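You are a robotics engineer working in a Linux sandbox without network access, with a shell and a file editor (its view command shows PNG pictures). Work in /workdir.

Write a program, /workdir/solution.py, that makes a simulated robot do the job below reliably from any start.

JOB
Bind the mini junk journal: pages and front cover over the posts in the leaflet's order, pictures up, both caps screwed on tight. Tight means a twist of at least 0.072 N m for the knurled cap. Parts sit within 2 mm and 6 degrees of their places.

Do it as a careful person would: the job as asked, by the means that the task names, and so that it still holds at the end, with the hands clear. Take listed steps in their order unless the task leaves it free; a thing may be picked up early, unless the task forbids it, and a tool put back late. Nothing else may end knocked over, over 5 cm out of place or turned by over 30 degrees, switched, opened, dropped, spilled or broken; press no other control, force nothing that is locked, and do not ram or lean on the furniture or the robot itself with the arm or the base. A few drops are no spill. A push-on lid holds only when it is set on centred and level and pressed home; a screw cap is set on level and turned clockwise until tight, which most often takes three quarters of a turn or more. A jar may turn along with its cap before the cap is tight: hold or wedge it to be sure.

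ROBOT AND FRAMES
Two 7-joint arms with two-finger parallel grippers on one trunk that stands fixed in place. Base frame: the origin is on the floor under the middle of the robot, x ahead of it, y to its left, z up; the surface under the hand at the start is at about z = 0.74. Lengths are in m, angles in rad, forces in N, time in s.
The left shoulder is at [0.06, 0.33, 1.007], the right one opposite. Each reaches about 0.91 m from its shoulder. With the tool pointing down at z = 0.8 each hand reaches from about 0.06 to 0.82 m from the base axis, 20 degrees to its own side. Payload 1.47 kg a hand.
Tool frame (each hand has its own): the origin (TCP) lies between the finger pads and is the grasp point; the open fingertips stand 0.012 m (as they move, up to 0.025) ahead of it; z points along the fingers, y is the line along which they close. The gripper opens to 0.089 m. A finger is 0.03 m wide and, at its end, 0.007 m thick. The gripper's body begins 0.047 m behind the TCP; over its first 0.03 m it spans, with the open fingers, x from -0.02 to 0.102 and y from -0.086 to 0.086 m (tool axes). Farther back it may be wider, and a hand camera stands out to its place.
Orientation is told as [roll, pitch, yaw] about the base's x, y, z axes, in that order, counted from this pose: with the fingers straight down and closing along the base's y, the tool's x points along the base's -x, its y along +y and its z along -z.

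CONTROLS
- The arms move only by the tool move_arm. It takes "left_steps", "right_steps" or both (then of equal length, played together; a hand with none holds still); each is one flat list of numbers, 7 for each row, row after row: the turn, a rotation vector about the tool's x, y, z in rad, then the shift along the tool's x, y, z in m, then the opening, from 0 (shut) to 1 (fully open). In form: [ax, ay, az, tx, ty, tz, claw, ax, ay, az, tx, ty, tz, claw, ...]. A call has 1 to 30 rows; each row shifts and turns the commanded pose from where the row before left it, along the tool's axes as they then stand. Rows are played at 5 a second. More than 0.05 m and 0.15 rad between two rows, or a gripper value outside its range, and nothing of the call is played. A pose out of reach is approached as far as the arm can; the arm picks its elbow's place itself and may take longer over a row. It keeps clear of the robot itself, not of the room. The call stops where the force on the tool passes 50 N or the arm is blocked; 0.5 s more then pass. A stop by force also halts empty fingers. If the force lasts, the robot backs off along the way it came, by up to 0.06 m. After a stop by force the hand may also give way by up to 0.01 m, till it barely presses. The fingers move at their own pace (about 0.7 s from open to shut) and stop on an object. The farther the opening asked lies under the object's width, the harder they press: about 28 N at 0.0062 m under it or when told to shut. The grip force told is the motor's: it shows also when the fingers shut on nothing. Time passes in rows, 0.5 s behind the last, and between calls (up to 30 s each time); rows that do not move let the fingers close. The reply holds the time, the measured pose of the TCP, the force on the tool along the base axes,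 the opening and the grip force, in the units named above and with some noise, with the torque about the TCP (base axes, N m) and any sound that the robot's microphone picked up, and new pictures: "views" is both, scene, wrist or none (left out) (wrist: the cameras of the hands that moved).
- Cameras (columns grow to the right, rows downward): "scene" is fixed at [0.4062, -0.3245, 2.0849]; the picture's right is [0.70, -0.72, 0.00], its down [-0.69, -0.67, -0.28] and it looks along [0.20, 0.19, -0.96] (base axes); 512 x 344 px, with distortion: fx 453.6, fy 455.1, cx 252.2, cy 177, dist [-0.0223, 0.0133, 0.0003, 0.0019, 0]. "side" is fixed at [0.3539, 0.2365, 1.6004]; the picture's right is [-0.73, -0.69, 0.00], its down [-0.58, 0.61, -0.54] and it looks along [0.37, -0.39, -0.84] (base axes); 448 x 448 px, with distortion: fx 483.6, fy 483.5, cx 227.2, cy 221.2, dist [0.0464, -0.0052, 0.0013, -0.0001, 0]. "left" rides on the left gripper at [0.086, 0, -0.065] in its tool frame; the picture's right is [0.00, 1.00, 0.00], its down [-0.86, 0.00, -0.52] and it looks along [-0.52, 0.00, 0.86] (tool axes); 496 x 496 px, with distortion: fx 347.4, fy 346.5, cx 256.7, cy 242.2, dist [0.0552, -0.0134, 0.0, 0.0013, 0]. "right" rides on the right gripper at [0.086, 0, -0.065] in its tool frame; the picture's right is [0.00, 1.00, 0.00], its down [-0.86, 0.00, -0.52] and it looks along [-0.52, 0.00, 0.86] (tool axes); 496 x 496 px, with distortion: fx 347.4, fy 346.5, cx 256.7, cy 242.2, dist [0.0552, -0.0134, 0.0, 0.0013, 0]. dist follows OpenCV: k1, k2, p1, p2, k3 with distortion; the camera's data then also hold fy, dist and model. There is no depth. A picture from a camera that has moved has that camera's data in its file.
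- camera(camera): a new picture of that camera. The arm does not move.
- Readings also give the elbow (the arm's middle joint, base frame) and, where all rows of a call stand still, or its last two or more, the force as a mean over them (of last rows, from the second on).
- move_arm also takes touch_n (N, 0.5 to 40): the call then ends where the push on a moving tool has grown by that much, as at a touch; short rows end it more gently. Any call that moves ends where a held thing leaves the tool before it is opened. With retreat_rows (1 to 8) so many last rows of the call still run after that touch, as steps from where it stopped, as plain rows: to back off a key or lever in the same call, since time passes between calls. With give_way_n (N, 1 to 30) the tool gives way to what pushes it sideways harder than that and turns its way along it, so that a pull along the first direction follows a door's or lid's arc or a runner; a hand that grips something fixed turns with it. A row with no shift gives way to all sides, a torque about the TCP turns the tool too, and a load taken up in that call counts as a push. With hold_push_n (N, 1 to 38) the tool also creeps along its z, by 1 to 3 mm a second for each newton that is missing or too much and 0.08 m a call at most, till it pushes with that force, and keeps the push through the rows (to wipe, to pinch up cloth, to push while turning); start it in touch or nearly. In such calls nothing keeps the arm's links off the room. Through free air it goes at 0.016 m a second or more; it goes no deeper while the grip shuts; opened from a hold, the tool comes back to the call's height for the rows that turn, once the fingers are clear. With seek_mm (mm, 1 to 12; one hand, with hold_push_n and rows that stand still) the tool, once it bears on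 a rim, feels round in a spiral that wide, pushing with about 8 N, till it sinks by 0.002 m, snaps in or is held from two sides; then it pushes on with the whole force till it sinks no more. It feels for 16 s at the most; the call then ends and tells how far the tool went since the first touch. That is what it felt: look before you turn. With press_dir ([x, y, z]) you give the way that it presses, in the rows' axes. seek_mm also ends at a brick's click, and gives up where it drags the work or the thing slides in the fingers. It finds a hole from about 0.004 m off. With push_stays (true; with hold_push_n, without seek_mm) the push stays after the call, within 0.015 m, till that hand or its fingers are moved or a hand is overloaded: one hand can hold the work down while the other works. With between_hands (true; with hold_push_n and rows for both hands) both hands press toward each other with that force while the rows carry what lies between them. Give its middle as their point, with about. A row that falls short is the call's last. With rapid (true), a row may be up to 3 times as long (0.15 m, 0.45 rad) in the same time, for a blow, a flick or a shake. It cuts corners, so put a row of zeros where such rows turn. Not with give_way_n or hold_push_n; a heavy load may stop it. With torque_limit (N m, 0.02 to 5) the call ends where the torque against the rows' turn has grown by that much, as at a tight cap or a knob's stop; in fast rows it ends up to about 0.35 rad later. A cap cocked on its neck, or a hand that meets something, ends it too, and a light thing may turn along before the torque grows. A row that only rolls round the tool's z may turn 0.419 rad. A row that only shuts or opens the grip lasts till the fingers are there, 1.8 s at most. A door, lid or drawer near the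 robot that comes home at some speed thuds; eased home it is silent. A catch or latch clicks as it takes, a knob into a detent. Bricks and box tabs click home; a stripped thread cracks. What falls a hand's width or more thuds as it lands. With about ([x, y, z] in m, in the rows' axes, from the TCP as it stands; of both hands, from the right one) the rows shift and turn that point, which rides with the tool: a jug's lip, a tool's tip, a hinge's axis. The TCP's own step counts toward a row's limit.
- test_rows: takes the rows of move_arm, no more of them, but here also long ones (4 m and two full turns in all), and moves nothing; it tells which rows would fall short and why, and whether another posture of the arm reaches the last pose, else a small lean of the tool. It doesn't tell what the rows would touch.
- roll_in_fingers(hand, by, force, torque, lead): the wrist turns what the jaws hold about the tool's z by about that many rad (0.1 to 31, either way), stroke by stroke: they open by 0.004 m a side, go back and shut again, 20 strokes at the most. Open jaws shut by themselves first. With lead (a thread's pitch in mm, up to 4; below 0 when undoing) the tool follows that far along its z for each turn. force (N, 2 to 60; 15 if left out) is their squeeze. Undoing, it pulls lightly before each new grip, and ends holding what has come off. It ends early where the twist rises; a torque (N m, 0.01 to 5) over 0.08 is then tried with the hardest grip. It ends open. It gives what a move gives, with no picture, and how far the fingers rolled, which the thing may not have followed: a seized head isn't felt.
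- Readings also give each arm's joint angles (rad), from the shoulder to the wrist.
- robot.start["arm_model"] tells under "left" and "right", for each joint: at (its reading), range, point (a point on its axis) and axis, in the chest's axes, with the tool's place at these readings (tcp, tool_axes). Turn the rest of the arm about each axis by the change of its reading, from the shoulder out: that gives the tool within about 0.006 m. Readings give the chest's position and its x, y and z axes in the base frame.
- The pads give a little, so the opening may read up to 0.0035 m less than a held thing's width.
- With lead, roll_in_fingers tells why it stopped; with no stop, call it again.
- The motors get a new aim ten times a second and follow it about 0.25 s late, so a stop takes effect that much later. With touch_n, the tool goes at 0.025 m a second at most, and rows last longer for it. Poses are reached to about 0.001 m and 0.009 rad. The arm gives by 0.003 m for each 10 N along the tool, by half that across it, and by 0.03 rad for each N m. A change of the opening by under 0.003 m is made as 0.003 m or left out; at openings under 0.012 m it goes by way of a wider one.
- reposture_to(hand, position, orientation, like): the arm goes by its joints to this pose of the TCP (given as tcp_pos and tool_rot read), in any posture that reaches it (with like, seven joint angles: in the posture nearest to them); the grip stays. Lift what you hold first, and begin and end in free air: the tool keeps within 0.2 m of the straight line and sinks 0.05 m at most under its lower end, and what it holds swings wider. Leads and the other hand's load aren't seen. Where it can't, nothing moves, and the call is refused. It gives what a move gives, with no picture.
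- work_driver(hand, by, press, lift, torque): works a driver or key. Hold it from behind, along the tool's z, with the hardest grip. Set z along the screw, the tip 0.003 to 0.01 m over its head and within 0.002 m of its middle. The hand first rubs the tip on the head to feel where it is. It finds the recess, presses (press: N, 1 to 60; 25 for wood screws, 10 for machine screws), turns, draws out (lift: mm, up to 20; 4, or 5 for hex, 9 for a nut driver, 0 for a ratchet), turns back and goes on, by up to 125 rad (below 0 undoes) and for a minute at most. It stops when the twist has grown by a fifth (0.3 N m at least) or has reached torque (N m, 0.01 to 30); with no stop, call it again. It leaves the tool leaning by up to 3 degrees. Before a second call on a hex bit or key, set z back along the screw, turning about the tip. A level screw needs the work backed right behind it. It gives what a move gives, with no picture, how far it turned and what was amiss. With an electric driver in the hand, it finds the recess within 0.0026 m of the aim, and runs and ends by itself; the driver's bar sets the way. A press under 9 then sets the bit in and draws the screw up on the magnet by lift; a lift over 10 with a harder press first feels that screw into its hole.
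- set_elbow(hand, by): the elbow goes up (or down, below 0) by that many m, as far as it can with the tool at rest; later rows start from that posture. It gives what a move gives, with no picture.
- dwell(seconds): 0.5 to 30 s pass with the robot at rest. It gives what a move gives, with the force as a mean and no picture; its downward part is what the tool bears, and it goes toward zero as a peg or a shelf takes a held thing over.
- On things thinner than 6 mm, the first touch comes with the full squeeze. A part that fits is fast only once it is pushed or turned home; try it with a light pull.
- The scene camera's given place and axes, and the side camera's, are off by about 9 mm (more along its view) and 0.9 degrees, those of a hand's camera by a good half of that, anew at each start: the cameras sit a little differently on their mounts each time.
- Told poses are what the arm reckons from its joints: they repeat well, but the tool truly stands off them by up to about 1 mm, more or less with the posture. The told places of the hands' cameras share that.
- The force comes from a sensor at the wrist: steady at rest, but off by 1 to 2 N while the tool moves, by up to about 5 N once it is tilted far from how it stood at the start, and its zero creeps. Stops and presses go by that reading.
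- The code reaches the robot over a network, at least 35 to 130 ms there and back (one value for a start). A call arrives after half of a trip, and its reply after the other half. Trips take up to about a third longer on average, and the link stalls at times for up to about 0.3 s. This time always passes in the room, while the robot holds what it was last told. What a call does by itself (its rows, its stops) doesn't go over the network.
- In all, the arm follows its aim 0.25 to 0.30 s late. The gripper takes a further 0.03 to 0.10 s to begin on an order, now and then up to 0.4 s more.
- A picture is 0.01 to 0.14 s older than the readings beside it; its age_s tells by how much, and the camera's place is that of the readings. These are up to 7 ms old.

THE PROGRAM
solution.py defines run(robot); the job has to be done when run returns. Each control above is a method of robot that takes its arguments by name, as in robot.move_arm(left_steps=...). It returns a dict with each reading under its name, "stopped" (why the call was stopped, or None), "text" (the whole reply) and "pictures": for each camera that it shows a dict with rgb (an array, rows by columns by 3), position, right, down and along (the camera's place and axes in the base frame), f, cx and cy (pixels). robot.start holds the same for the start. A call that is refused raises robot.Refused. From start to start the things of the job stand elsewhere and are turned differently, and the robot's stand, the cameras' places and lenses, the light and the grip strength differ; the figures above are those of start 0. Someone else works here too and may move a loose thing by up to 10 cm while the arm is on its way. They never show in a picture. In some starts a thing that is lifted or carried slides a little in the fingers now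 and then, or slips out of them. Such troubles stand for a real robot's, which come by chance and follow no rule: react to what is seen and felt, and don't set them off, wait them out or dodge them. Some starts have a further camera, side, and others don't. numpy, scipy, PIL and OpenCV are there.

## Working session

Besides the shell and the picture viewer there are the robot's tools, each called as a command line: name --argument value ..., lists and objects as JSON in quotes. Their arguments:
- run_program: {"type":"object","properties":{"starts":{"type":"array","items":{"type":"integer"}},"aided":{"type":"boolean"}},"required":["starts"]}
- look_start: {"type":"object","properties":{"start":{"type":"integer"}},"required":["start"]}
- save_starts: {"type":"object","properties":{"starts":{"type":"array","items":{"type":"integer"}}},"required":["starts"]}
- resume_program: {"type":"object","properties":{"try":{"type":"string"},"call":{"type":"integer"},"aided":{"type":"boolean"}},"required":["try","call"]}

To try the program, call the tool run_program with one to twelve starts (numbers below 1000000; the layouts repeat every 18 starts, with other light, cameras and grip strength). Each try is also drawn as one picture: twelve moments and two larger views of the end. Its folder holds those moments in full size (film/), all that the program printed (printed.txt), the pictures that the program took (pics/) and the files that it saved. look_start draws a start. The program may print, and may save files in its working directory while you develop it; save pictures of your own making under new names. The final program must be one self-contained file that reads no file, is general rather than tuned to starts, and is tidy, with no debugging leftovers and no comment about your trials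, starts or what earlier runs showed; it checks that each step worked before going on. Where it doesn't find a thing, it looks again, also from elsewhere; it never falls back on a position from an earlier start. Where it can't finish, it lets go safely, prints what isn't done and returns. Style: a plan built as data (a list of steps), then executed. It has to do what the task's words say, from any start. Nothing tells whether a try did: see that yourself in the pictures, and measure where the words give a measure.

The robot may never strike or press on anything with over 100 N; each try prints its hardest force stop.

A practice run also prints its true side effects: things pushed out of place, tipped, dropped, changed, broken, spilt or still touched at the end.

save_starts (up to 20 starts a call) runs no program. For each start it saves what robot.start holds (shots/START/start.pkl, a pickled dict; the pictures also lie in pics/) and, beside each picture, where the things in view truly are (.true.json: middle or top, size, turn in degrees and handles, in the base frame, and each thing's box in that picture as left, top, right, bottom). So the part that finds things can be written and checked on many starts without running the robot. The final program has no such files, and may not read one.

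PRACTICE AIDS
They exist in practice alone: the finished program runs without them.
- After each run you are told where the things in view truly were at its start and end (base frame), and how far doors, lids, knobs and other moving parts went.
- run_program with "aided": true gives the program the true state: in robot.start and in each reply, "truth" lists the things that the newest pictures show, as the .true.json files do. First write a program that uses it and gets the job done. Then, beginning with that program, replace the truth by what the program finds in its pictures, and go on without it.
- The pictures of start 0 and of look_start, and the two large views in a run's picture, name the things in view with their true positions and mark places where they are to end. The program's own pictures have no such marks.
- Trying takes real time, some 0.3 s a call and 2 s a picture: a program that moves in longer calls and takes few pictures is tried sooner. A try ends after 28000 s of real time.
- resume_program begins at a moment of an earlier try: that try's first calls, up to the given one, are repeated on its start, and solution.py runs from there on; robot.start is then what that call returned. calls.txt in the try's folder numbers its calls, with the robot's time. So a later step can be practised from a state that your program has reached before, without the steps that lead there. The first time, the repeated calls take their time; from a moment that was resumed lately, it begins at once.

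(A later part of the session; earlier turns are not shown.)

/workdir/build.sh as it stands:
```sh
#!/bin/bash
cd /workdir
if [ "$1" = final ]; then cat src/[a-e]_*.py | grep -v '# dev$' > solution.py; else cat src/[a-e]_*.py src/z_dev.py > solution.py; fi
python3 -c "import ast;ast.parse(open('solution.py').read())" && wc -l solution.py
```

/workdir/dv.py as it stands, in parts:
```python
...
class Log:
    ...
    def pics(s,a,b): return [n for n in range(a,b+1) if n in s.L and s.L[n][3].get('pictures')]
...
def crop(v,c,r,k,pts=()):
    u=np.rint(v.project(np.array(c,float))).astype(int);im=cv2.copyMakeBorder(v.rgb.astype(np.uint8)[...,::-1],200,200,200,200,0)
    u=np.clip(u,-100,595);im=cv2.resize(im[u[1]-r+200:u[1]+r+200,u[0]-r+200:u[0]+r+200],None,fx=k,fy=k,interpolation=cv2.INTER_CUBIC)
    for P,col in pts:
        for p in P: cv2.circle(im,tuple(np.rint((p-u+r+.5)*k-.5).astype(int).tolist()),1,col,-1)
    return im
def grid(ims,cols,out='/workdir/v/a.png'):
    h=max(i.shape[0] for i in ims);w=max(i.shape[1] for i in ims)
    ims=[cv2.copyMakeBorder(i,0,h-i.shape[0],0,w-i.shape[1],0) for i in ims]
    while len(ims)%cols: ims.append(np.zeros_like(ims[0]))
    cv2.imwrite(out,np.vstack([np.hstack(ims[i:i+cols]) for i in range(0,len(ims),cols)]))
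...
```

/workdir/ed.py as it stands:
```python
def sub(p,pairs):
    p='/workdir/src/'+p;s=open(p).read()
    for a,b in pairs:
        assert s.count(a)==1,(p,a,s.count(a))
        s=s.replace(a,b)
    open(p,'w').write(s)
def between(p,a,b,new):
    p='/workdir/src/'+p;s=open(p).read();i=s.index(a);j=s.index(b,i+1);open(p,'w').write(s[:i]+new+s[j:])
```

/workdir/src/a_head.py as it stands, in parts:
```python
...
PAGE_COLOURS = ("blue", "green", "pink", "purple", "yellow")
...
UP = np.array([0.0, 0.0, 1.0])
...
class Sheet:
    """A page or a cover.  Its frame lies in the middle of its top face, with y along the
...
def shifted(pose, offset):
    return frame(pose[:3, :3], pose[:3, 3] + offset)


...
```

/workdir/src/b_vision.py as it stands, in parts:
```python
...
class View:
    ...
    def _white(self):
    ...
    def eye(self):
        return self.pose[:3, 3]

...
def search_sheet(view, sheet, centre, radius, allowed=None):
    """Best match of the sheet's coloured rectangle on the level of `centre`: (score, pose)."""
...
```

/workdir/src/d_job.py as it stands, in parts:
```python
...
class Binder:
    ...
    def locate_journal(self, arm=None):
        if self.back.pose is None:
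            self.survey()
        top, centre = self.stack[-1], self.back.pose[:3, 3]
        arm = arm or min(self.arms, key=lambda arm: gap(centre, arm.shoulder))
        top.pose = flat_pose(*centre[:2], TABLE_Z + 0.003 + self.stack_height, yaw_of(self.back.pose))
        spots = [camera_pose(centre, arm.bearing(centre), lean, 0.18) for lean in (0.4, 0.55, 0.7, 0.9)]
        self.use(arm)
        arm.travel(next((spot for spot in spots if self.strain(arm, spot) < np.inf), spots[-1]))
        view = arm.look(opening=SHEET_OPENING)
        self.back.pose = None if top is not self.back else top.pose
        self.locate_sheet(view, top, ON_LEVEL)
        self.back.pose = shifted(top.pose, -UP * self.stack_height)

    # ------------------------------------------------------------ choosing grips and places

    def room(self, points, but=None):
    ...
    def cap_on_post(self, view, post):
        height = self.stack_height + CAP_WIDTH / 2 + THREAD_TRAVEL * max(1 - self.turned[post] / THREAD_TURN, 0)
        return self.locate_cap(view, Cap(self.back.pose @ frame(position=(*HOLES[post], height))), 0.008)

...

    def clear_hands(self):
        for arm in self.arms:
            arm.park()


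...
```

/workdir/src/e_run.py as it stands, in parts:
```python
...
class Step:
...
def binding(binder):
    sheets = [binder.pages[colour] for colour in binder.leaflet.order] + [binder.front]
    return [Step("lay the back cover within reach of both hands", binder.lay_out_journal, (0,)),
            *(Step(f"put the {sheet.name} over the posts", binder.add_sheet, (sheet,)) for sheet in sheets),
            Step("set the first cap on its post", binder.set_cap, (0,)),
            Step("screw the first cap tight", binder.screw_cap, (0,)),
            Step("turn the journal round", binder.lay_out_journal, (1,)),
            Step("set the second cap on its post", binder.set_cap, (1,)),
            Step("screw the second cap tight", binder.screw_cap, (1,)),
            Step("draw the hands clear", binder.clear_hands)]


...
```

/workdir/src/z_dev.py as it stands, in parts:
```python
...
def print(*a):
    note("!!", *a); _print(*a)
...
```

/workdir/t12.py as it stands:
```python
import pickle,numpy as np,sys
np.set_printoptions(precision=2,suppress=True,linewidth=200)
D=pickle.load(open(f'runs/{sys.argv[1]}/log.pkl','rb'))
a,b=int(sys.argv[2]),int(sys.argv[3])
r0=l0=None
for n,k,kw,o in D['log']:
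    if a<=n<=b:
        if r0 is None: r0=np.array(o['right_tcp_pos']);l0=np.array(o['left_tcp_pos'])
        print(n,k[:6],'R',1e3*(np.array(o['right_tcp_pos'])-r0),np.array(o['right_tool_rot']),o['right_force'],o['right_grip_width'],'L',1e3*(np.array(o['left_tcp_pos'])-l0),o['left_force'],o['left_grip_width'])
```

```bash
cd /workdir; grep -v STOP runs/025_start16/notes.txt | cut -c1-170 | tail -n +4 | grep -v "0.0500 2.0 False"
```

```text
14 700s locate front cover 0.901 0.732 <0.6689 -0.0878 0.7560 89.7>
21 714s hold left [0.904 0.855 -0.117 1.8 0.822 -0.354 1.2] [0.153 -0.0134 -1.5] [-1.2 0.900 10.7]
22 716s cap 0.653 <0.6989 -0.1085 0.7651 79.0>
74 856s stroke 0.0500 0.432 True -0.0300 [1.8 0.200 0.500] 28.0 [-0.0375 0.485 0.0000]
77 0s back [0.67, -0.091, 0.752] y87.0 t0 | knur [0.698, -0.112, 0.762] y-123.0 t0 | knur [0.638, -0.108, 0.762] y98.0 t0
79 870s stroke 0.110 0.782 True -0.0500 [1.2 -0.200 0.600] 28.0 [-0.194 -0.132 0.0000]
82 0s back [0.67, -0.091, 0.752] y87.0 t0 | knur [0.698, -0.112, 0.762] y-156.0 t0 | knur [0.639, -0.109, 0.762] y98.0 t0
84 876s stroke 0.110 0.0280 True -0.0400 [0.0000 1.1 0.500] 27.7 [0.0281 0.109 0.0000]
87 0s back [0.67, -0.091, 0.752] y87.0 t0 | knur [0.699, -0.112, 0.762] y-158.0 t0 | knur [0.639, -0.109, 0.762] y98.0 t0
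89 881s stroke 0.0820 0.0080 True -0.0700 [1.0 0.400 0.600] 28.4 [-0.0109 -0.0206 -0.0000]
92 0s back [0.67, -0.092, 0.752] y86.0 t0 | knur [0.699, -0.112, 0.762] y-158.0 t0 | knur [0.639, -0.109, 0.762] y98.0 t0
92 0s tight after 25.3
100 897s locate front cover 0.890 0.705 <0.6692 -0.0900 0.7560 87.0>
100 897s spot 0.528 <0.6560 -0.0880 0.7430 -90.0> inf
100 897s shift right -1.2 2.0 0.0000
105 909s take journal 0.0127 15.5 [0.314 -0.0585 0.192] [-0.500 0.700 0.500]
117 930s locate front cover 0.906 0.732 <0.6564 -0.0878 0.7560 -89.8>
117 930s spot 0.528 <0.6560 -0.0880 0.7430 -90.0> 0.529
121 936s locate front cover 0.906 0.714 <0.6564 -0.0878 0.7560 -89.8>
128 951s hold left [0.892 0.904 -0.0660 1.4 -1.1 0.829 0.419] [0.400 -0.525 -1.4] [-1.9 2.8 10.2]
129 953s cap 0.667 <0.6867 -0.0701 0.7624 -90.0>
132 0s back [0.656, -0.089, 0.752] y-90.0 t0 | knur [0.626, -0.07, 0.762] y25.0 t0 | knur [0.686, -0.07, 0.762] y-78.0 t0
134 961s stroke 0.0600 0.0100 True -0.0400 [0.800 0.600 0.200] 27.3 [-0.0503 0.411 0.0000]
137 0s back [0.656, -0.089, 0.752] y-90.0 t0 | knur [0.626, -0.07, 0.762] y25.0 t0 | knur [0.686, -0.07, 0.762] y-78.0 t0
139 966s stroke 0.0720 0.0100 True -0.0400 [0.100 0.800 0.600] 28.7 [0.0248 -0.0697 -0.0000]
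142 0s back [0.656, -0.089, 0.752] y-90.0 t0 | knur [0.626, -0.07, 0.762] y25.0 t0 | knur [0.686, -0.07, 0.762] y-78.0 t0
144 971s stroke 0.0720 0.0160 True -0.0400 [0.700 0.900 0.300] 28.0 [0.0124 0.0402 0.0000]
147 0s back [0.656, -0.089, 0.752] y-90.0 t0 | knur [0.626, -0.07, 0.762] y25.0 t0 | knur [0.686, -0.07, 0.762] y-78.0 t0
149 976s stroke 0.0820 0.0140 True -0.0500 [1.0 1.1 0.800] 27.2 [-0.169 -0.180 0.0000]
152 0s back [0.656, -0.089, 0.752] y-90.0 t0 | knur [0.626, -0.07, 0.762] y25.0 t0 | knur [0.686, -0.07, 0.762] y-78.0 t0
154 983s stroke 0.0820 0.104 True -0.0400 [0.600 0.500 0.800] 27.8 [0.291 0.0850 -0.0000]
157 0s back [0.657, -0.089, 0.752] y-90.0 t0 | knur [0.627, -0.07, 0.762] y25.0 t0 | knur [0.687, -0.07, 0.762] y-80.0 t0
159 989s stroke 0.0900 0.0590 True -0.0400 [1.5 0.800 0.600] 27.6 [0.0953 0.143 0.0000]
162 0s back [0.657, -0.089, 0.752] y-90.0 t0 | knur [0.627, -0.07, 0.762] y25.0 t0 | knur [0.687, -0.07, 0.762] y-80.0 t0
164 997s stroke 0.100 0.110 True -0.0400 [0.700 1.0 0.500] 28.2 [-0.0023 -0.0537 0.0000]
167 0s back [0.657, -0.089, 0.752] y-90.0 t0 | knur [0.627, -0.07, 0.762] y25.0 t0 | knur [0.687, -0.07, 0.762] y-81.0 t0
167 0s tight after 24.3
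```

```bash
cd /workdir; for r in runs/01[4-9]*/; do if grep -q "stroke 0.110" $r/notes.txt 2>/dev/null; then echo -n "$r "; grep -E "stroke 0.(110|0820)" $r/notes.txt | awk '{printf "%s:%s%s/%s ", substr($4,1,4),$5,substr($6,1,1),$NF}'; echo; fi; done
```

```text
runs/015_start0/ 0.11:0.799F/27.9 0.11:0.798F/27.6 0.08:0.0250T/27.8 0.11:0.0610T/28.2 0.11:0.286T/28.5 0.08:0.0110T/27.7 0.11:0.141T/27.8 0.11:0.321T/28.6 0.08:0.0120T/27.6 
runs/015_start2/ 0.11:0.416T/27.3 0.11:0.0460T/27.4 0.08:0.0160T/27.8 0.11:0.582T/28.2 0.11:0.0300T/28.1 0.08:0.0140T/27.8 0.11:0.0840T/27.4 0.11:0.131T/28.4 0.08:0.0060T/27.8 0.11:0.159T/27.8 0.11:0.0290T/28.2 0.08:0.0060T/27.8 
runs/015_start3/ 0.11:0.718T/25.2 0.11:0.173T/25.2 0.08:0.0520T/24.9 
runs/015_start6/ 0.11:0.794F/27.6 0.11:0.337T/28.6 0.08:0.0190T/28.0 0.11:0.324T/27.4 0.11:0.319T/27.3 0.08:0.0210T/27.8 0.11:0.326T/28.1 0.11:0.405T/27.6 0.08:0.0380T/28.2 0.11:0.431T/28.0 0.11:0.498T/27.6 0.08:0.199T/28.0 0.11:0.535T/28.1 0.11:0.628T/28.6 0.08:0.0230T/28.5 0.11:0.649T/27.6 0.11:0.729T/28.3 0.08:0.0100T/27.4 
runs/018_start18/ 0.11:0.783T/27.3 0.11:0.0260T/27.7 0.08:0.0070T/28.0 
runs/018_start9/ 0.11:0.527T/27.8 0.11:0.0820T/27.9 0.08:0.0070T/28.0 
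runs/019_start10/ 0.11:0.634T/27.6 0.11:0.795F/27.8 0.08:0.0060T/27.7 0.11:0.801F/27.3 0.11:0.353T/28.1 0.08:0.0420T/27.7 
runs/019_start11/ 0.11:0.587T/28.0 0.11:0.202T/27.8 0.08:0.0120T/28.2 0.11:0.803F/28.0 0.11:0.802F/27.9 0.11:0.590T/27.7 0.11:0.0470T/28.1 0.08:0.0070T/27.7 
runs/019_start12/ 0.11:0.625T/24.5 0.11:0.660T/23.8 0.08:0.0110T/23.9 0.11:0.801F/23.5 0.11:0.447T/24.3 0.08:0.112T/23.5 
runs/019_start15/ 0.11:0.505T/28.5 0.11:0.376T/27.7 0.08:0.0100T/27.3 
runs/019_start16/ 0.11:0.801F/28.1 0.11:0.798F/27.7 0.08:0.0250T/28.0 0.11:0.721T/28.2 0.11:0.0310T/27.7 0.08:0.0110T/27.7 
runs/019_start19/ 0.11:0.799F/25.8 0.11:0.797F/26.7 0.08:0.0050T/25.6 0.11:0.560T/25.9 0.11:0.665T/25.7 0.08:0.0140T/26.1 
runs/019_start20/ 0.11:0.799F/27.4 0.11:0.0210T/28.1 0.08:0.0160T/27.8 0.11:0.737T/27.7 0.11:0.0320T/27.5 0.08:0.0140T/28.1 
runs/019_start21/ 0.11:0.804F/25.0 0.11:0.798F/25.1 0.08:0.0140T/24.6 0.11:0.592T/24.3 0.11:0.701T/24.5 0.08:0.0110T/24.6 
```

```bash
cd /workdir; cat > p.py <<'E'
from ed import *
sub('d_job.py',[('''        self.back.pose = shifted(top.pose, -UP * self.stack_height)

    # ------------------------------------------------------------ choosing''','''        self.back.pose = shifted(top.pose, -UP * self.stack_height)
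        return view

    # ------------------------------------------------------------ choosing'''),
('''    def clear_hands(self):
''','''    def look_over(self):
        view = self.locate_journal()
        for post in self.tight_posts:
            self.cap_on_post(view, post)

    def clear_hands(self):
''')])
sub('e_run.py',[('''            Step("draw the hands clear"''','''            Step("see that cover and caps are in place", binder.look_over),
            Step("draw the hands clear"''')])
E
python3 p.py; ./build.sh; for r in 018_start9 019_start15; do grep -B6 -A1 -m1 "!!" runs/$r/notes.txt | cut -c1-150; done
```

```text
1611 solution.py
202 346s cap grip [0.791 -0.226 0.740] right 0.142 0.300
206 355s locate front cover 0.985 0.848 <0.6572 -0.0987 0.7560 -91.3>
206 355s posts 0.544 [0.0660 0.106 -0.0010 0.0660 0.105 -0.0011] <0.6573 -0.0986 0.7430 -91.3>
210 361s cap 0.770 <0.7920 -0.2253 0.7400 0.0>
213 366s take cap 0.0133 15.5 [-0.347 0.235 0.658] [-0.100 0.300 2.8]
215 369s STOP stopped in row 4 (right hand): the held thing left the tool; the commanded pose is now the measured one
215 369s !! set the first cap on its post: stopped in row 4 (right hand): the held thing left the tool; the commanded pose is now the measured one
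217 372s == set the first cap on its post
235 416s locate front cover 0.986 0.804 <0.6441 -0.1601 0.7560 -89.5>
235 416s spot 0.629 <0.6440 -0.1600 0.7430 -90.0> 0.640
239 421s locate front cover 0.982 0.777 <0.6440 -0.1601 0.7560 -89.6>
243 427s cap 0.757 <0.8160 -0.2466 0.7400 0.0>
246 434s take cap 0.0129 15.1 [0.378 0.180 -0.142] [0.400 0.500 0.400]
248 437s STOP stopped in row 6 (right hand): the held thing left the tool; the commanded pose is now the measured one
248 437s !! set the first cap on its post: stopped in row 6 (right hand): the held thing left the tool; the commanded pose is now the measured one
250 440s == set the first cap on its post
```

run_program --starts '[100,101,102,103,104,105,106,107,108,109,110,111]'

```text
start 100: the program ran to its end; ended at 886 s after 453 calls; force stops 0; side effects: none; picture: runs/026_start100/film.png
truly, at the start (base frame, m): back cover middle [0.751, -0.153, 0.752], turned -88.0 degrees; blue journal page middle [0.655, -0.427, 0.759], turned -107.0 degrees; yellow journal page middle [0.591, 0.034, 0.759], turned -118.0 degrees; green journal page middle [0.627, -0.518, 0.759], turned -107.0 degrees; pink journal page middle [0.681, 0.201, 0.759], turned -118.0 degrees; purple journal page middle [0.683, -0.336, 0.759], turned -107.0 degrees; front cover middle [0.639, 0.116, 0.759], turned -118.0 degrees; knurled cap middle [0.742, -0.083, 0.747], turned 159.0 degrees; knurled cap middle [0.782, -0.297, 0.747], turned -50.0 degrees; drying board middle [0.659, -0.428, 0.749], turned -107.0 degrees; drying board middle [0.639, 0.116, 0.749], turned -118.0 degrees; leaflet middle [0.979, -0.167, 0.873], turned -105.0 degrees
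truly, at the end (base frame, m): back cover middle [0.681, -0.089, 0.752], turned 79.0 degrees; blue journal page middle [0.684, -0.09, 0.744], turned 80.0 degrees; yellow journal page middle [0.684, -0.09, 0.746], turned 79.0 degrees; green journal page middle [0.684, -0.09, 0.748], turned 80.0 degrees; pink journal page middle [0.684, -0.09, 0.75], turned 80.0 degrees; purple journal page middle [0.684, -0.09, 0.752], turned 80.0 degrees; front cover middle [0.68, -0.089, 0.754], turned 80.0 degrees; knurled cap middle [0.648, -0.102, 0.762], turned -10.0 degrees; knurled cap middle [0.707, -0.114, 0.762], turned -21.0 degrees; drying board middle [0.659, -0.428, 0.749], turned -107.0 degrees
The journal is bound.

start 101: the program ran to its end; ended at 952 s after 483 calls; force stops 0; side effects: none; picture: runs/026_start101/film.png
truly, at the start (base frame, m): back cover middle [0.723, -0.074, 0.752], turned -132.0 degrees; blue journal page middle [0.649, -0.286, 0.759], turned -72.0 degrees; yellow journal page middle [0.661, 0.077, 0.759], turned -87.0 degrees; green journal page middle [0.678, -0.376, 0.759], turned -72.0 degrees; pink journal page middle [0.652, 0.267, 0.759], turned -87.0 degrees; purple journal page middle [0.621, -0.195, 0.759], turned -72.0 degrees; front cover middle [0.66, 0.172, 0.759], turned -87.0 degrees; knurled cap middle [0.765, 0.075, 0.747], turned 157.0 degrees; knurled cap middle [0.762, -0.224, 0.747], turned 157.0 degrees; drying board middle [0.66, 0.172, 0.749], turned -87.0 degrees; drying board middle [0.653, -0.284, 0.749], turned -72.0 degrees
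truly, at the end (base frame, m): back cover middle [0.671, -0.078, 0.752], turned 89.0 degrees; blue journal page middle [0.675, -0.078, 0.744], turned 89.0 degrees; yellow journal page middle [0.675, -0.078, 0.746], turned 89.0 degrees; green journal page middle [0.675, -0.078, 0.748], turned 89.0 degrees; pink journal page middle [0.674, -0.078, 0.75], turned 89.0 degrees; purple journal page middle [0.674, -0.078, 0.752], turned 89.0 degrees; front cover middle [0.671, -0.078, 0.754], turned 89.0 degrees; knurled cap middle [0.641, -0.096, 0.762], turned -19.0 degrees; knurled cap middle [0.701, -0.097, 0.762], turned -162.0 degrees; drying board middle [0.653, -0.284, 0.749], turned -72.0 degrees; drying board middle [0.66, 0.172, 0.749], turned -87.0 degrees
set the second cap on its post: the cap is not between the fingers
see that cover and caps are in place: the cap is not where it should be
The journal is bound.

start 102: the program ran to its end; ended at 919 s after 449 calls; force stops 0; side effects: none; picture: runs/026_start102/film.png
truly, at the start (base frame, m): back cover middle [0.653, -0.075, 0.752], turned 81.0 degrees; blue journal page middle [0.623, -0.368, 0.759], turned -66.0 degrees; yellow journal page middle [0.685, 0.042, 0.759], turned -64.0 degrees; green journal page middle [0.661, -0.455, 0.759], turned -66.0 degrees; pink journal page middle [0.6, 0.213, 0.759], turned -64.0 degrees; purple journal page middle [0.585, -0.281, 0.759], turned -66.0 degrees; front cover middle [0.646, 0.129, 0.759], turned -64.0 degrees; knurled cap middle [0.747, -0.074, 0.747], turned -123.0 degrees; knurled cap middle [0.758, -0.231, 0.747], turned -56.0 degrees; drying board middle [0.626, -0.366, 0.749], turned -66.0 degrees; drying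 board middle [0.646, 0.129, 0.749], turned -64.0 degrees
truly, at the end (base frame, m): back cover middle [0.679, -0.088, 0.752], turned 80.0 degrees; blue journal page middle [0.683, -0.088, 0.744], turned 80.0 degrees; yellow journal page middle [0.682, -0.088, 0.746], turned 80.0 degrees; green journal page middle [0.683, -0.088, 0.748], turned 80.0 degrees; pink journal page middle [0.682, -0.088, 0.75], turned 80.0 degrees; purple journal page middle [0.682, -0.088, 0.752], turned 80.0 degrees; front cover middle [0.679, -0.088, 0.754], turned 80.0 degrees; knurled cap middle [0.646, -0.101, 0.762], turned 66.0 degrees; knurled cap middle [0.705, -0.112, 0.762], turned -15.0 degrees; drying board middle [0.626, -0.366, 0.749], turned -66.0 degrees
The journal is bound.

start 103: the program ran to its end; ended at 661 s after 367 calls; force stops 0; side effects: none; picture: runs/026_start103/film.png
truly, at the start (base frame, m): back cover middle [0.749, -0.214, 0.752], turned 25.0 degrees; blue journal page middle [0.601, -0.393, 0.759], turned -92.0 degrees; yellow journal page middle [0.604, -0.038, 0.759], turned -113.0 degrees; green journal page middle [0.599, -0.488, 0.759], turned -92.0 degrees; pink journal page middle [0.68, 0.136, 0.759], turned -113.0 degrees; purple journal page middle [0.604, -0.298, 0.759], turned -92.0 degrees; front cover middle [0.645, 0.047, 0.759], turned -113.0 degrees; knurled cap middle [0.659, -0.184, 0.747], turned -177.0 degrees; knurled cap middle [0.73, -0.394, 0.747], turned -164.0 degrees; drying board middle [0.605, -0.393, 0.749], turned -92.0 degrees; drying board middle [0.645, 0.047, 0.749], turned -113.0 degrees
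truly, at the end (base frame, m): back cover middle [0.586, -0.182, 0.752], turned -91.0 degrees; blue journal page middle [0.582, -0.183, 0.744], turned -91.0 degrees; yellow journal page middle [0.582, -0.182, 0.746], turned -91.0 degrees; green journal page middle [0.582, -0.182, 0.748], turned -91.0 degrees; pink journal page middle [0.582, -0.182, 0.75], turned -91.0 degrees; purple journal page middle [0.582, -0.182, 0.752], turned -91.0 degrees; front cover middle [0.586, -0.182, 0.754], turned -91.0 degrees; knurled cap middle [0.749, -0.296, 0.747], turned 48.0 degrees; knurled cap middle [0.73, -0.394, 0.747], turned -164.0 degrees; drying board middle [0.605, -0.393, 0.749], turned -91.0 degrees; leaflet middle [0.961, -0.31, 0.873], turned -77.0 degrees; drying board middle [0.645, 0.047, 0.749], turned -113.0 degrees
set the first cap on its post: stopped in row 4 (right hand): the held thing left the tool; the commanded pose is now the measured one
set the first cap on its post: the cap has rolled away
set the first cap on its post: stopped in row 4 (right hand): the held thing left the tool; the commanded pose is now the measured one
set the first cap on its post: the cap is not between the fingers
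set the first cap on its post: the cap has rolled away
Not done: set the first cap on its post; screw the first cap tight; turn the journal round; set the second cap on its post; screw the second cap tight; see that cover and caps are in place; draw the hands clear.

start 104: the program ran to its end; ended at 919 s after 473 calls; force stops 0; side effects: none; picture: runs/026_start104/film.png
truly, at the start (base frame, m): back cover middle [0.721, -0.06, 0.752], turned -97.0 degrees; blue journal page middle [0.617, -0.255, 0.759], turned -63.0 degrees; yellow journal page middle [0.551, 0.079, 0.759], turned -105.0 degrees; green journal page middle [0.66, -0.34, 0.759], turned -63.0 degrees; pink journal page middle [0.599, 0.263, 0.759], turned -105.0 degrees; purple journal page middle [0.575, -0.17, 0.759], turned -63.0 degrees; front cover middle [0.578, 0.17, 0.759], turned -105.0 degrees; knurled cap middle [0.761, 0.066, 0.747], turned -160.0 degrees; knurled cap middle [0.765, -0.254, 0.747], turned 9.0 degrees; drying board middle [0.578, 0.17, 0.749], turned -105.0 degrees; drying board middle [0.621, -0.253, 0.749], turned -63.0 degrees
truly, at the end (base frame, m): back cover middle [0.668, -0.042, 0.752], turned 79.0 degrees; blue journal page middle [0.672, -0.043, 0.744], turned 79.0 degrees; yellow journal page middle [0.672, -0.043, 0.746], turned 79.0 degrees; green journal page middle [0.672, -0.043, 0.748], turned 79.0 degrees; pink journal page middle [0.672, -0.043, 0.75], turned 79.0 degrees; purple journal page middle [0.672, -0.043, 0.752], turned 79.0 degrees; front cover middle [0.668, -0.042, 0.754], turned 79.0 degrees; knurled cap middle [0.635, -0.055, 0.762], turned 17.0 degrees; knurled cap middle [0.694, -0.067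, 0.762], turned 45.0 degrees; drying board middle [0.621, -0.253, 0.749], turned -63.0 degrees; drying board middle [0.578, 0.17, 0.749], turned -105.0 degrees
The journal is bound.

start 105: the program ran to its end; ended at 935 s after 471 calls; force stops 0; side effects: none; picture: runs/026_start105/film.png
truly, at the start (base frame, m): back cover middle [0.705, -0.191, 0.752], turned -113.0 degrees; blue journal page middle [0.639, -0.393, 0.759], turned -72.0 degrees; yellow journal page middle [0.666, -0.048, 0.759], turned -88.0 degrees; green journal page middle [0.667, -0.483, 0.759], turned -72.0 degrees; pink journal page middle [0.659, 0.142, 0.759], turned -88.0 degrees; purple journal page middle [0.61, -0.302, 0.759], turned -72.0 degrees; front cover middle [0.666, 0.047, 0.759], turned -88.0 degrees; knurled cap middle [0.787, -0.02, 0.747], turned -158.0 degrees; knurled cap middle [0.817, -0.247, 0.747], turned -115.0 degrees; drying board middle [0.666, 0.047, 0.749], turned -88.0 degrees; drying board middle [0.642, -0.392, 0.749], turned -72.0 degrees
truly, at the end (base frame, m): back cover middle [0.618, -0.148, 0.752], turned 89.0 degrees; blue journal page middle [0.622, -0.148, 0.744], turned 89.0 degrees; yellow journal page middle [0.622, -0.148, 0.746], turned 90.0 degrees; green journal page middle [0.622, -0.148, 0.748], turned 89.0 degrees; pink journal page middle [0.622, -0.148, 0.75], turned 89.0 degrees; purple journal page middle [0.622, -0.148, 0.752], turned 89.0 degrees; front cover middle [0.618, -0.148, 0.754], turned 89.0 degrees; knurled cap middle [0.588, -0.167, 0.762], turned 19.0 degrees; knurled cap middle [0.648, -0.168, 0.762], turned -91.0 degrees; drying board middle [0.642, -0.392, 0.749], turned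 -72.0 degrees
set the first cap on its post: stopped in row 4 (right hand): the held thing left the tool; the commanded pose is now the measured one
The journal is bound.

start 106: the program ran to its end; ended at 59 s after 31 calls; force stops 0; side effects: none; picture: runs/026_start106/film.png
truly, at the start (base frame, m): back cover middle [0.697, -0.096, 0.752], turned -88.0 degrees; blue journal page middle [0.717, -0.304, 0.759], turned -91.0 degrees; yellow journal page middle [0.658, 0.058, 0.759], turned -76.0 degrees; green journal page middle [0.715, -0.399, 0.759], turned -91.0 degrees; pink journal page middle [0.613, 0.242, 0.759], turned -76.0 degrees; purple journal page middle [0.719, -0.209, 0.759], turned -91.0 degrees; front cover middle [0.639, 0.151, 0.759], turned -76.0 degrees; knurled cap middle [0.819, 0.052, 0.747], turned -157.0 degrees; knurled cap middle [0.806, -0.168, 0.747], turned -102.0 degrees; drying board middle [0.639, 0.151, 0.749], turned -76.0 degrees; drying board middle [0.721, -0.304, 0.749], turned -91.0 degrees
truly, at the end (base frame, m): back cover middle [0.697, -0.096, 0.752], turned -88.0 degrees; blue journal page middle [0.717, -0.304, 0.759], turned -91.0 degrees; yellow journal page middle [0.658, 0.058, 0.759], turned -76.0 degrees; green journal page middle [0.715, -0.399, 0.759], turned -91.0 degrees; pink journal page middle [0.613, 0.242, 0.759], turned -76.0 degrees; purple journal page middle [0.719, -0.209, 0.759], turned -91.0 degrees; front cover middle [0.639, 0.151, 0.759], turned -76.0 degrees; knurled cap middle [0.819, 0.052, 0.747], turned -157.0 degrees; knurled cap middle [0.806, -0.168, 0.747], turned -102.0 degrees; drying board middle [0.639, 0.151, 0.749], turned -76.0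 degrees; drying board middle [0.721, -0.304, 0.749], turned -91.0 degrees
calibrate the left camera: no page is in sight
calibrate the left camera: no page is in sight
calibrate the left camera: no page is in sight
calibrate the left camera: no page is in sight
calibrate the left camera: no page is in sight
Not done: the journal is not bound; could not calibrate the left camera.

start 107: the program ran to its end; ended at 929 s after 450 calls; force stops 0; side effects: none; picture: runs/026_start107/film.png
truly, at the start (base frame, m): back cover middle [0.729, -0.228, 0.752], turned -83.0 degrees; blue journal page middle [0.727, -0.466, 0.759], turned -100.0 degrees; yellow journal page middle [0.66, -0.066, 0.759], turned -94.0 degrees; green journal page middle [0.711, -0.559, 0.759], turned -100.0 degrees; pink journal page middle [0.674, 0.124, 0.759], turned -94.0 degrees; purple journal page middle [0.743, -0.372, 0.759], turned -100.0 degrees; front cover middle [0.67, 0.029, 0.759], turned -94.0 degrees; knurled cap middle [0.859, -0.071, 0.747], turned -176.0 degrees; knurled cap middle [0.827, -0.39, 0.747], turned 156.0 degrees; drying board middle [0.67, 0.029, 0.749], turned -94.0 degrees
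truly, at the end (base frame, m): back cover middle [0.644, -0.173, 0.752], turned 80.0 degrees; blue journal page middle [0.647, -0.174, 0.744], turned 80.0 degrees; yellow journal page middle [0.647, -0.174, 0.746], turned 80.0 degrees; green journal page middle [0.647, -0.174, 0.748], turned 80.0 degrees; pink journal page middle [0.647, -0.174, 0.75], turned 80.0 degrees; purple journal page middle [0.648, -0.174, 0.752], turned 80.0 degrees; front cover middle [0.644, -0.173, 0.754], turned 80.0 degrees; knurled cap middle [0.611, -0.187, 0.762], turned 1.0 degrees; knurled cap middle [0.67, -0.197, 0.762], turned -174.0 degrees; drying board middle [0.731, -0.466, 0.749], turned -100.0 degrees
The journal is bound.

start 108: the program ran to its end; ended at 927 s after 471 calls; force stops 0; side effects: none; picture: runs/026_start108/film.png
truly, at the start (base frame, m): back cover middle [0.683, -0.174, 0.752], turned -20.0 degrees; blue journal page middle [0.733, -0.403, 0.759], turned -97.0 degrees; yellow journal page middle [0.747, -0.015, 0.759], turned -62.0 degrees; green journal page middle [0.722, -0.498, 0.759], turned -97.0 degrees; pink journal page middle [0.658, 0.152, 0.759], turned -62.0 degrees; purple journal page middle [0.745, -0.309, 0.759], turned -97.0 degrees; front cover middle [0.706, 0.07, 0.759], turned -62.0 degrees; knurled cap middle [0.861, 0.005, 0.747], turned -170.0 degrees; knurled cap middle [0.754, -0.213, 0.747], turned -10.0 degrees; drying board middle [0.706, 0.07, 0.749], turned -62.0 degrees
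truly, at the end (base frame, m): back cover middle [0.644, -0.111, 0.752], turned 90.0 degrees; blue journal page middle [0.647, -0.111, 0.744], turned 90.0 degrees; yellow journal page middle [0.648, -0.111, 0.746], turned 90.0 degrees; green journal page middle [0.648, -0.111, 0.748], turned 90.0 degrees; pink journal page middle [0.648, -0.111, 0.75], turned 90.0 degrees; purple journal page middle [0.648, -0.111, 0.752], turned 90.0 degrees; front cover middle [0.644, -0.111, 0.754], turned 90.0 degrees; knurled cap middle [0.674, -0.13, 0.762], turned -164.0 degrees; knurled cap middle [0.614, -0.13, 0.762], turned -162.0 degrees; drying board middle [0.737, -0.404, 0.749], turned -97.0 degrees
turn the journal round: stopped in row 11 (right hand): the held thing left the tool; the commanded pose is now the measured one
The journal is bound.

start 109: the program ran to its end; ended at 883 s after 443 calls; force stops 0; side effects: none; picture: runs/026_start109/film.png
truly, at the start (base frame, m): back cover middle [0.716, -0.111, 0.752], turned -108.0 degrees; blue journal page middle [0.679, -0.299, 0.759], turned -89.0 degrees; yellow journal page middle [0.651, -0.014, 0.759], turned -86.0 degrees; green journal page middle [0.68, -0.394, 0.759], turned -89.0 degrees; pink journal page middle [0.637, 0.175, 0.759], turned -86.0 degrees; purple journal page middle [0.678, -0.204, 0.759], turned -89.0 degrees; front cover middle [0.648, 0.081, 0.759], turned -86.0 degrees; knurled cap middle [0.73, 0.123, 0.747], turned -156.0 degrees; knurled cap middle [0.783, -0.175, 0.747], turned 176.0 degrees; drying board middle [0.648, 0.081, 0.749], turned -86.0 degrees; drying board middle [0.683, -0.298, 0.749], turned -89.0 degrees
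truly, at the end (base frame, m): back cover middle [0.679, -0.113, 0.752], turned 89.0 degrees; blue journal page middle [0.683, -0.113, 0.744], turned 89.0 degrees; yellow journal page middle [0.683, -0.113, 0.746], turned 89.0 degrees; green journal page middle [0.683, -0.113, 0.748], turned 89.0 degrees; pink journal page middle [0.682, -0.113, 0.75], turned 89.0 degrees; purple journal page middle [0.682, -0.113, 0.752], turned 90.0 degrees; front cover middle [0.679, -0.113, 0.754], turned 89.0 degrees; knurled cap middle [0.709, -0.133, 0.762], turned -159.0 degrees; knurled cap middle [0.649, -0.131, 0.762], turned 22.0 degrees; drying board middle [0.683, -0.298, 0.749], turned -89.0 degrees
The journal is bound.

start 110: the program ran to its end; ended at 880 s after 439 calls; force stops 0; side effects: none; picture: runs/026_start110/film.png
truly, at the start (base frame, m): back cover middle [0.687, -0.065, 0.752], turned -111.0 degrees; blue journal page middle [0.634, -0.293, 0.759], turned -112.0 degrees; yellow journal page middle [0.551, -0.088, 0.759], turned -89.0 degrees; green journal page middle [0.599, -0.382, 0.759], turned -112.0 degrees; pink journal page middle [0.548, 0.102, 0.759], turned -89.0 degrees; purple journal page middle [0.669, -0.205, 0.759], turned -112.0 degrees; front cover middle [0.553, 0.007, 0.759], turned -89.0 degrees; knurled cap middle [0.678, 0.097, 0.747], turned -24.0 degrees; knurled cap middle [0.75, -0.224, 0.747], turned 81.0 degrees; drying board middle [0.553, 0.007, 0.749], turned -89.0 degrees; drying board middle [0.638, -0.295, 0.749], turned -112.0 degrees
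truly, at the end (base frame, m): back cover middle [0.677, -0.088, 0.752], turned 79.0 degrees; blue journal page middle [0.68, -0.088, 0.744], turned 80.0 degrees; yellow journal page middle [0.681, -0.088, 0.746], turned 80.0 degrees; green journal page middle [0.68, -0.089, 0.748], turned 80.0 degrees; pink journal page middle [0.68, -0.089, 0.75], turned 80.0 degrees; purple journal page middle [0.68, -0.089, 0.752], turned 80.0 degrees; front cover middle [0.677, -0.088, 0.754], turned 80.0 degrees; knurled cap middle [0.703, -0.112, 0.762], turned -26.0 degrees; knurled cap middle [0.644, -0.101, 0.762], turned -68.0 degrees; drying board middle [0.638, -0.295, 0.749], turned -112.0 degrees
The journal is bound.

start 111: the program ran to its end; ended at 923 s after 466 calls; force stops 0; side effects: none; picture: runs/026_start111/film.png
truly, at the start (base frame, m): back cover middle [0.721, -0.204, 0.752], turned -80.0 degrees; blue journal page middle [0.651, -0.433, 0.759], turned -106.0 degrees; yellow journal page middle [0.632, -0.107, 0.759], turned -69.0 degrees; green journal page middle [0.624, -0.524, 0.759], turned -106.0 degrees; pink journal page middle [0.563, 0.07, 0.759], turned -69.0 degrees; purple journal page middle [0.677, -0.341, 0.759], turned -106.0 degrees; front cover middle [0.601, -0.017, 0.759], turned -69.0 degrees; knurled cap middle [0.717, -0.074, 0.747], turned 175.0 degrees; knurled cap middle [0.807, -0.273, 0.747], turned 175.0 degrees; drying board middle [0.601, -0.017, 0.749], turned -69.0 degrees; drying board middle [0.654, -0.434, 0.749], turned -106.0 degrees
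truly, at the end (base frame, m): back cover middle [0.596, -0.208, 0.752], turned 81.0 degrees; blue journal page middle [0.599, -0.209, 0.744], turned 81.0 degrees; yellow journal page middle [0.599, -0.209, 0.746], turned 81.0 degrees; green journal page middle [0.599, -0.209, 0.748], turned 81.0 degrees; pink journal page middle [0.599, -0.209, 0.75], turned 81.0 degrees; purple journal page middle [0.599, -0.209, 0.752], turned 81.0 degrees; front cover middle [0.596, -0.208, 0.754], turned 81.0 degrees; knurled cap middle [0.563, -0.222, 0.762], turned 10.0 degrees; knurled cap middle [0.622, -0.232, 0.762], turned -168.0 degrees; drying board middle [0.654, -0.434, 0.749], turned -106.0 degrees
The journal is bound.
```

```bash
cd /workdir; grep -n "== set the first" runs/026_start103/notes.txt | head -1; sed -n '/== set the first/,$p' runs/026_start103/notes.txt | grep -v -E "STOP|survey" | cut -c1-150; cat runs/026_start106/notes.txt | cut -c1-200 | head -4; python3 - <<'E'
from dv import *
L=Log('026_start106')
P=L.pics(0,31);print(P)
ims=[L.view(n).rgb.astype(np.uint8)[...,::-1] for n in (P[0],P[-1])]
v=L.view(P[-1])
for c in PAGE_COLOURS:
    print(c,search_sheet(v,Sheet(c,c,0.0544,0.094,0.002),np.array([0.66,v.eye[1],0.76]),0.25)[0])
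print(v._white(),L.view(P[0])._white())
grid(ims,2)
E
```

```text
81:203 358s == set the first cap on its post
203 358s == set the first cap on its post
209 372s caps [0.731 -0.393 0.746] [0.659 -0.182 0.746]
212 378s recognise [1.1 0.453 0.349] <0.6585 -0.1853 0.7464 117.0>
212 378s inspect upright <0.6585 -0.1853 0.7464 117.0>
217 387s locate front cover 1.0 0.848 <0.5849 -0.1817 0.7560 -90.9>
217 387s cap grip right 0.209 (0.0, 0.0)
221 393s cap 0.958 <0.6584 -0.1828 0.7464 114.1>
224 398s take cap 0.0128 15.5 [0.540 0.0314 -0.0126] [0.700 0.200 0.300]
225 400s !! set the first cap on its post: stopped in row 4 (right hand): the held thing left the tool; the commanded pose is now the measured one
227 402s == set the first cap on its post
232 413s caps [0.731 -0.392 0.746] [0.651 -0.161 0.746]
235 420s recognise [0.663 0.465 0.407] <0.6511 -0.1639 0.7464 82.9>
235 420s inspect upside down <0.6511 -0.1639 0.7464 82.9>
235 420s cap grip right 0.269 (0.0, 0.009)
240 429s cap 0.875 <0.6508 -0.1614 0.7464 67.2>
243 434s take cap 0.0128 15.5 [-0.138 0.298 -0.213] [1.0 0.100 0.300]
246 441s righted 1.1 [0.711 -0.197 0.746] [-0.182 0.473 7.4]
252 450s recognise [0.413 0.791 0.744] <0.7086 -0.2003 0.7464 5.5>
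252 450s inspect lying <0.7086 -0.2003 0.7464 5.5>
252 450s cap grip right 0.0964 (0.0, 0.009)
256 455s cap 0.987 <0.7079 -0.2003 0.7464 6.7>
259 461s take cap 0.0128 15.9 [-0.0518 0.0129 -0.0134] [1.1 0.200 0.500]
262 468s righted 1.1 [0.712 -0.198 0.746] [0.159 0.0222 9.5]
268 477s recognise [0.302 0.807 0.807] <0.6991 -0.2033 0.7464 29.9>
268 477s inspect lying <0.6991 -0.2033 0.7464 29.9>
268 477s cap grip right 0.523 (0.0, 0.009)
272 482s cap 1.0 <0.6989 -0.2031 0.7464 30.1>
275 488s take cap 0.0128 15.4 [-0.453 -0.0197 -0.113] [1.2 0.400 0.600]
278 495s righted 1.1 [0.712 -0.198 0.746] [0.0480 -0.380 8.8]
284 504s recognise [0.0800 0.349 0.349] <0.7067 -0.1976 0.7464 78.2>
284 504s !! set the first cap on its post: the cap has rolled away
286 507s == set the first cap on its post
291 516s caps [0.731 -0.392 0.746] [0.707 -0.198 0.746]
294 523s recognise [0.601 0.430 0.430] <0.7057 -0.2007 0.7464 117.8>
294 523s inspect upside down <0.7057 -0.2007 0.7464 117.8>
294 523s cap grip right 0.223 (0.0, 0.009)
299 533s cap 0.972 <0.7061 -0.1987 0.7464 111.6>
302 539s take cap 0.0128 15.5 [-0.145 -0.364 0.187] [1.3 0.0000 0.500]
305 546s righted 1.1 [0.712 -0.198 0.746] [0.574 0.266 8.8]
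311 555s recognise [0.455 0.773 0.773] <0.7085 -0.1972 0.7464 11.4>
311 555s inspect lying <0.7085 -0.1972 0.7464 11.4>
311 555s cap grip right 0.199 (0.0, 0.009)
315 560s cap 0.897 <0.7073 -0.1977 0.7464 13.3>
318 566s take cap 0.0128 15.7 [-0.157 -0.0007 0.0866] [1.4 -0.200 0.500]
319 567s !! set the first cap on its post: stopped in row 4 (right hand): the held thing left the tool; the commanded pose is now the measured one
321 569s == set the first cap on its post
326 582s caps [0.731 -0.393 0.746] [0.762 -0.191 0.746]
330 592s recognise [0.455 0.682 0.716] <0.7620 -0.1911 0.7464 -173.6>
330 592s inspect lying <0.7620 -0.1911 0.7464 -173.6>
330 592s cap grip right 0.112 (0.3, 0.0)
334 597s cap 0.782 <0.7613 -0.1913 0.7464 -175.3>
337 602s take cap 0.0077 0.0000 [0.174 -0.387 0.159] [1.3 -0.400 0.400]
337 602s !! set the first cap on its post: the cap is not between the fingers
339 604s == set the first cap on its post
344 615s caps [0.730 -0.392 0.746] [0.757 -0.289 0.746]
348 626s recognise [0.483 0.733 0.756] <0.7568 -0.2891 0.7464 -123.9>
348 626s inspect lying <0.7568 -0.2891 0.7464 -123.9>
348 626s cap grip right -2.2 (0.0, 0.009)
352 633s cap 0.936 <0.7561 -0.2891 0.7464 -124.6>
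355 639s take cap 0.0128 15.0 [0.198 -0.430 -0.213] [1.1 -0.500 0.300]
358 648s righted 1.1 [0.754 -0.296 0.746] [0.0121 -0.495 10.6]
364 658s recognise [0.0800 0.349 0.360] <0.7488 -0.2955 0.7464 -118.7>
364 658s !! set the first cap on its post: the cap has rolled away
366 661s !! Not done: set the first cap on its post; screw the first cap tight; turn the journal round; set the second cap on its post; screw the seco
0 0s == calibrate the right camera
19 38s cal right blue page [5.9 -3.2 0.547] [0.0751 0.108 0.0023] [0.982 0.955 0.964 0.955 0.973 0.955 0.955 0.946]
19 38s == calibrate the left camera
23 47s !! calibrate the left camera: no page is in sight
[3, 5, 7, 9, 11, 13, 15, 17, 19, 23, 25, 27, 29, 31]
blue 0.0
green 0.0
pink 0.0
purple 0.0
yellow 0.4954189658164978
[180. 180. 180.] [188.5  187.36 178.28]
```

View /workdir/v/a.png

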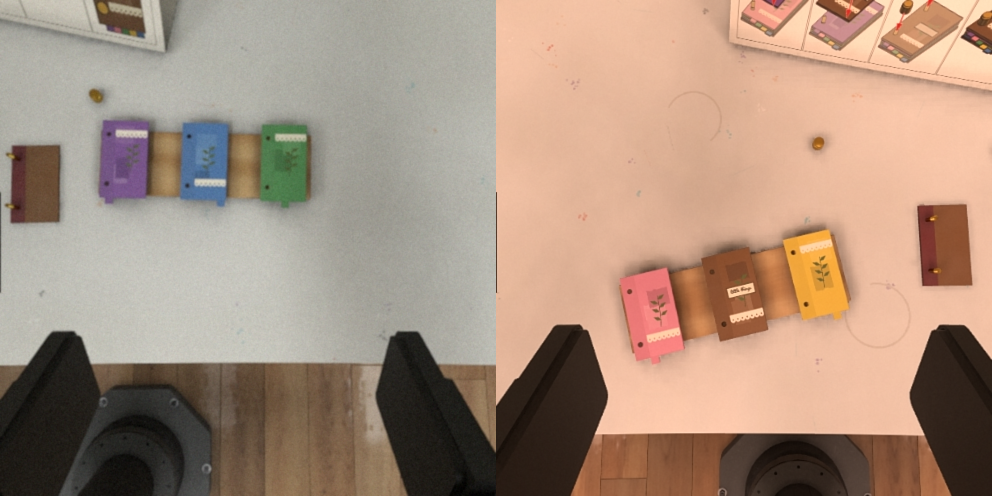

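```bash
cd /workdir; python3 t12.py 026_start103 243 248 | sed 's/ L .*//'; python3 t12.py 026_start103 355 360 | sed 's/ L .*//'; grep -E "^(24[5-6]|35[7-8]) " runs/026_start103/notes.txt | cut -c1-200; python3 - <<'E'
from dv import *
L=Log('026_start103')
print([L.L[n][3]['stopped'] for n in (245,246,357,358)])
ims=[]
for n,c in ((235,(0.6511,-0.1639,0.7464)),(252,(0.7086,-0.2003,.7464)),(268,(0.6991,-0.2033,.7464)),(284,(0.7067,-0.1976,.7464)),(294,(0.7057,-0.2007,.7464)),(330,(0.7620,-0.1911,.7464)),(334,(0.7613,-0.1913,.7464)),(364,(0.7488,-0.2955,.7464))):
    ims.append(crop(L.view(n),c,40,3))
grid(ims,4)
E
```

```text
243 move_a R [0. 0. 0.] [-0.    0.   -2.87] [1.0, 0.1, 0.3] 0.0128
244 move_a R [-0.6 -0.1 37.9] [-0.    0.   -2.87] [1.2, -0.1, 0.1] 0.0128
245 move_a R [ 38.3 -42.3  35.2] [-0.01  1.15 -2.95] [1.3, -0.2, -0.1] 0.0128
246 move_a R [ 38.  -41.6   5. ] [-0.01  1.14 -2.95] [-0.7, 1.0, 4.8] 0.0128
247 move_a R [ 37.7 -42.4   5.4] [ 0.    1.14 -2.94] [1.2, -0.2, 1.0] 0.024
248 move_a R [ 10.7 -48.2  17.3] [ 0.01  1.15 -2.94] [1.1, -0.5, -0.2] 0.024
355 move_a R [0. 0. 0.] [ 0.   -0.    0.98] [1.1, -0.5, 0.3] 0.0128
356 move_a R [-0.3  0.5 38. ] [ 0.   -0.    0.98] [1.2, -0.4, 0.1] 0.0128
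357 move_a R [-11.8   0.8  35. ] [ 0.01  1.16 -3.08] [1.6, -0.7, 0.4] 0.0128
358 move_a R [-11.6   0.5   8.4] [ 0.    1.15 -3.09] [2.3, -0.4, 1.6] 0.0128
359 move_a R [-12.2   1.8   8.5] [ 0.    1.15 -3.09] [1.8, -0.4, 0.8] 0.024
360 move_a R [-39.4  -0.4  20.8] [ 0.    1.15 -3.09] [1.5, -0.4, 0.6] 0.024
246 441s righted 1.1 [0.711 -0.197 0.746] [-0.182 0.473 7.4]
358 648s righted 1.1 [0.754 -0.296 0.746] [0.0121 -0.495 10.6]
[None, "stopped in row 9 (right hand): the force on the tool changed by as much as was asked; the commanded pose now lies on the row's line, as far along as the tool got", None, "stopped in row 8 (right hand): the force on the tool changed by as much as was asked; the commanded pose now lies on the row's line, as far along as the tool got"]
```

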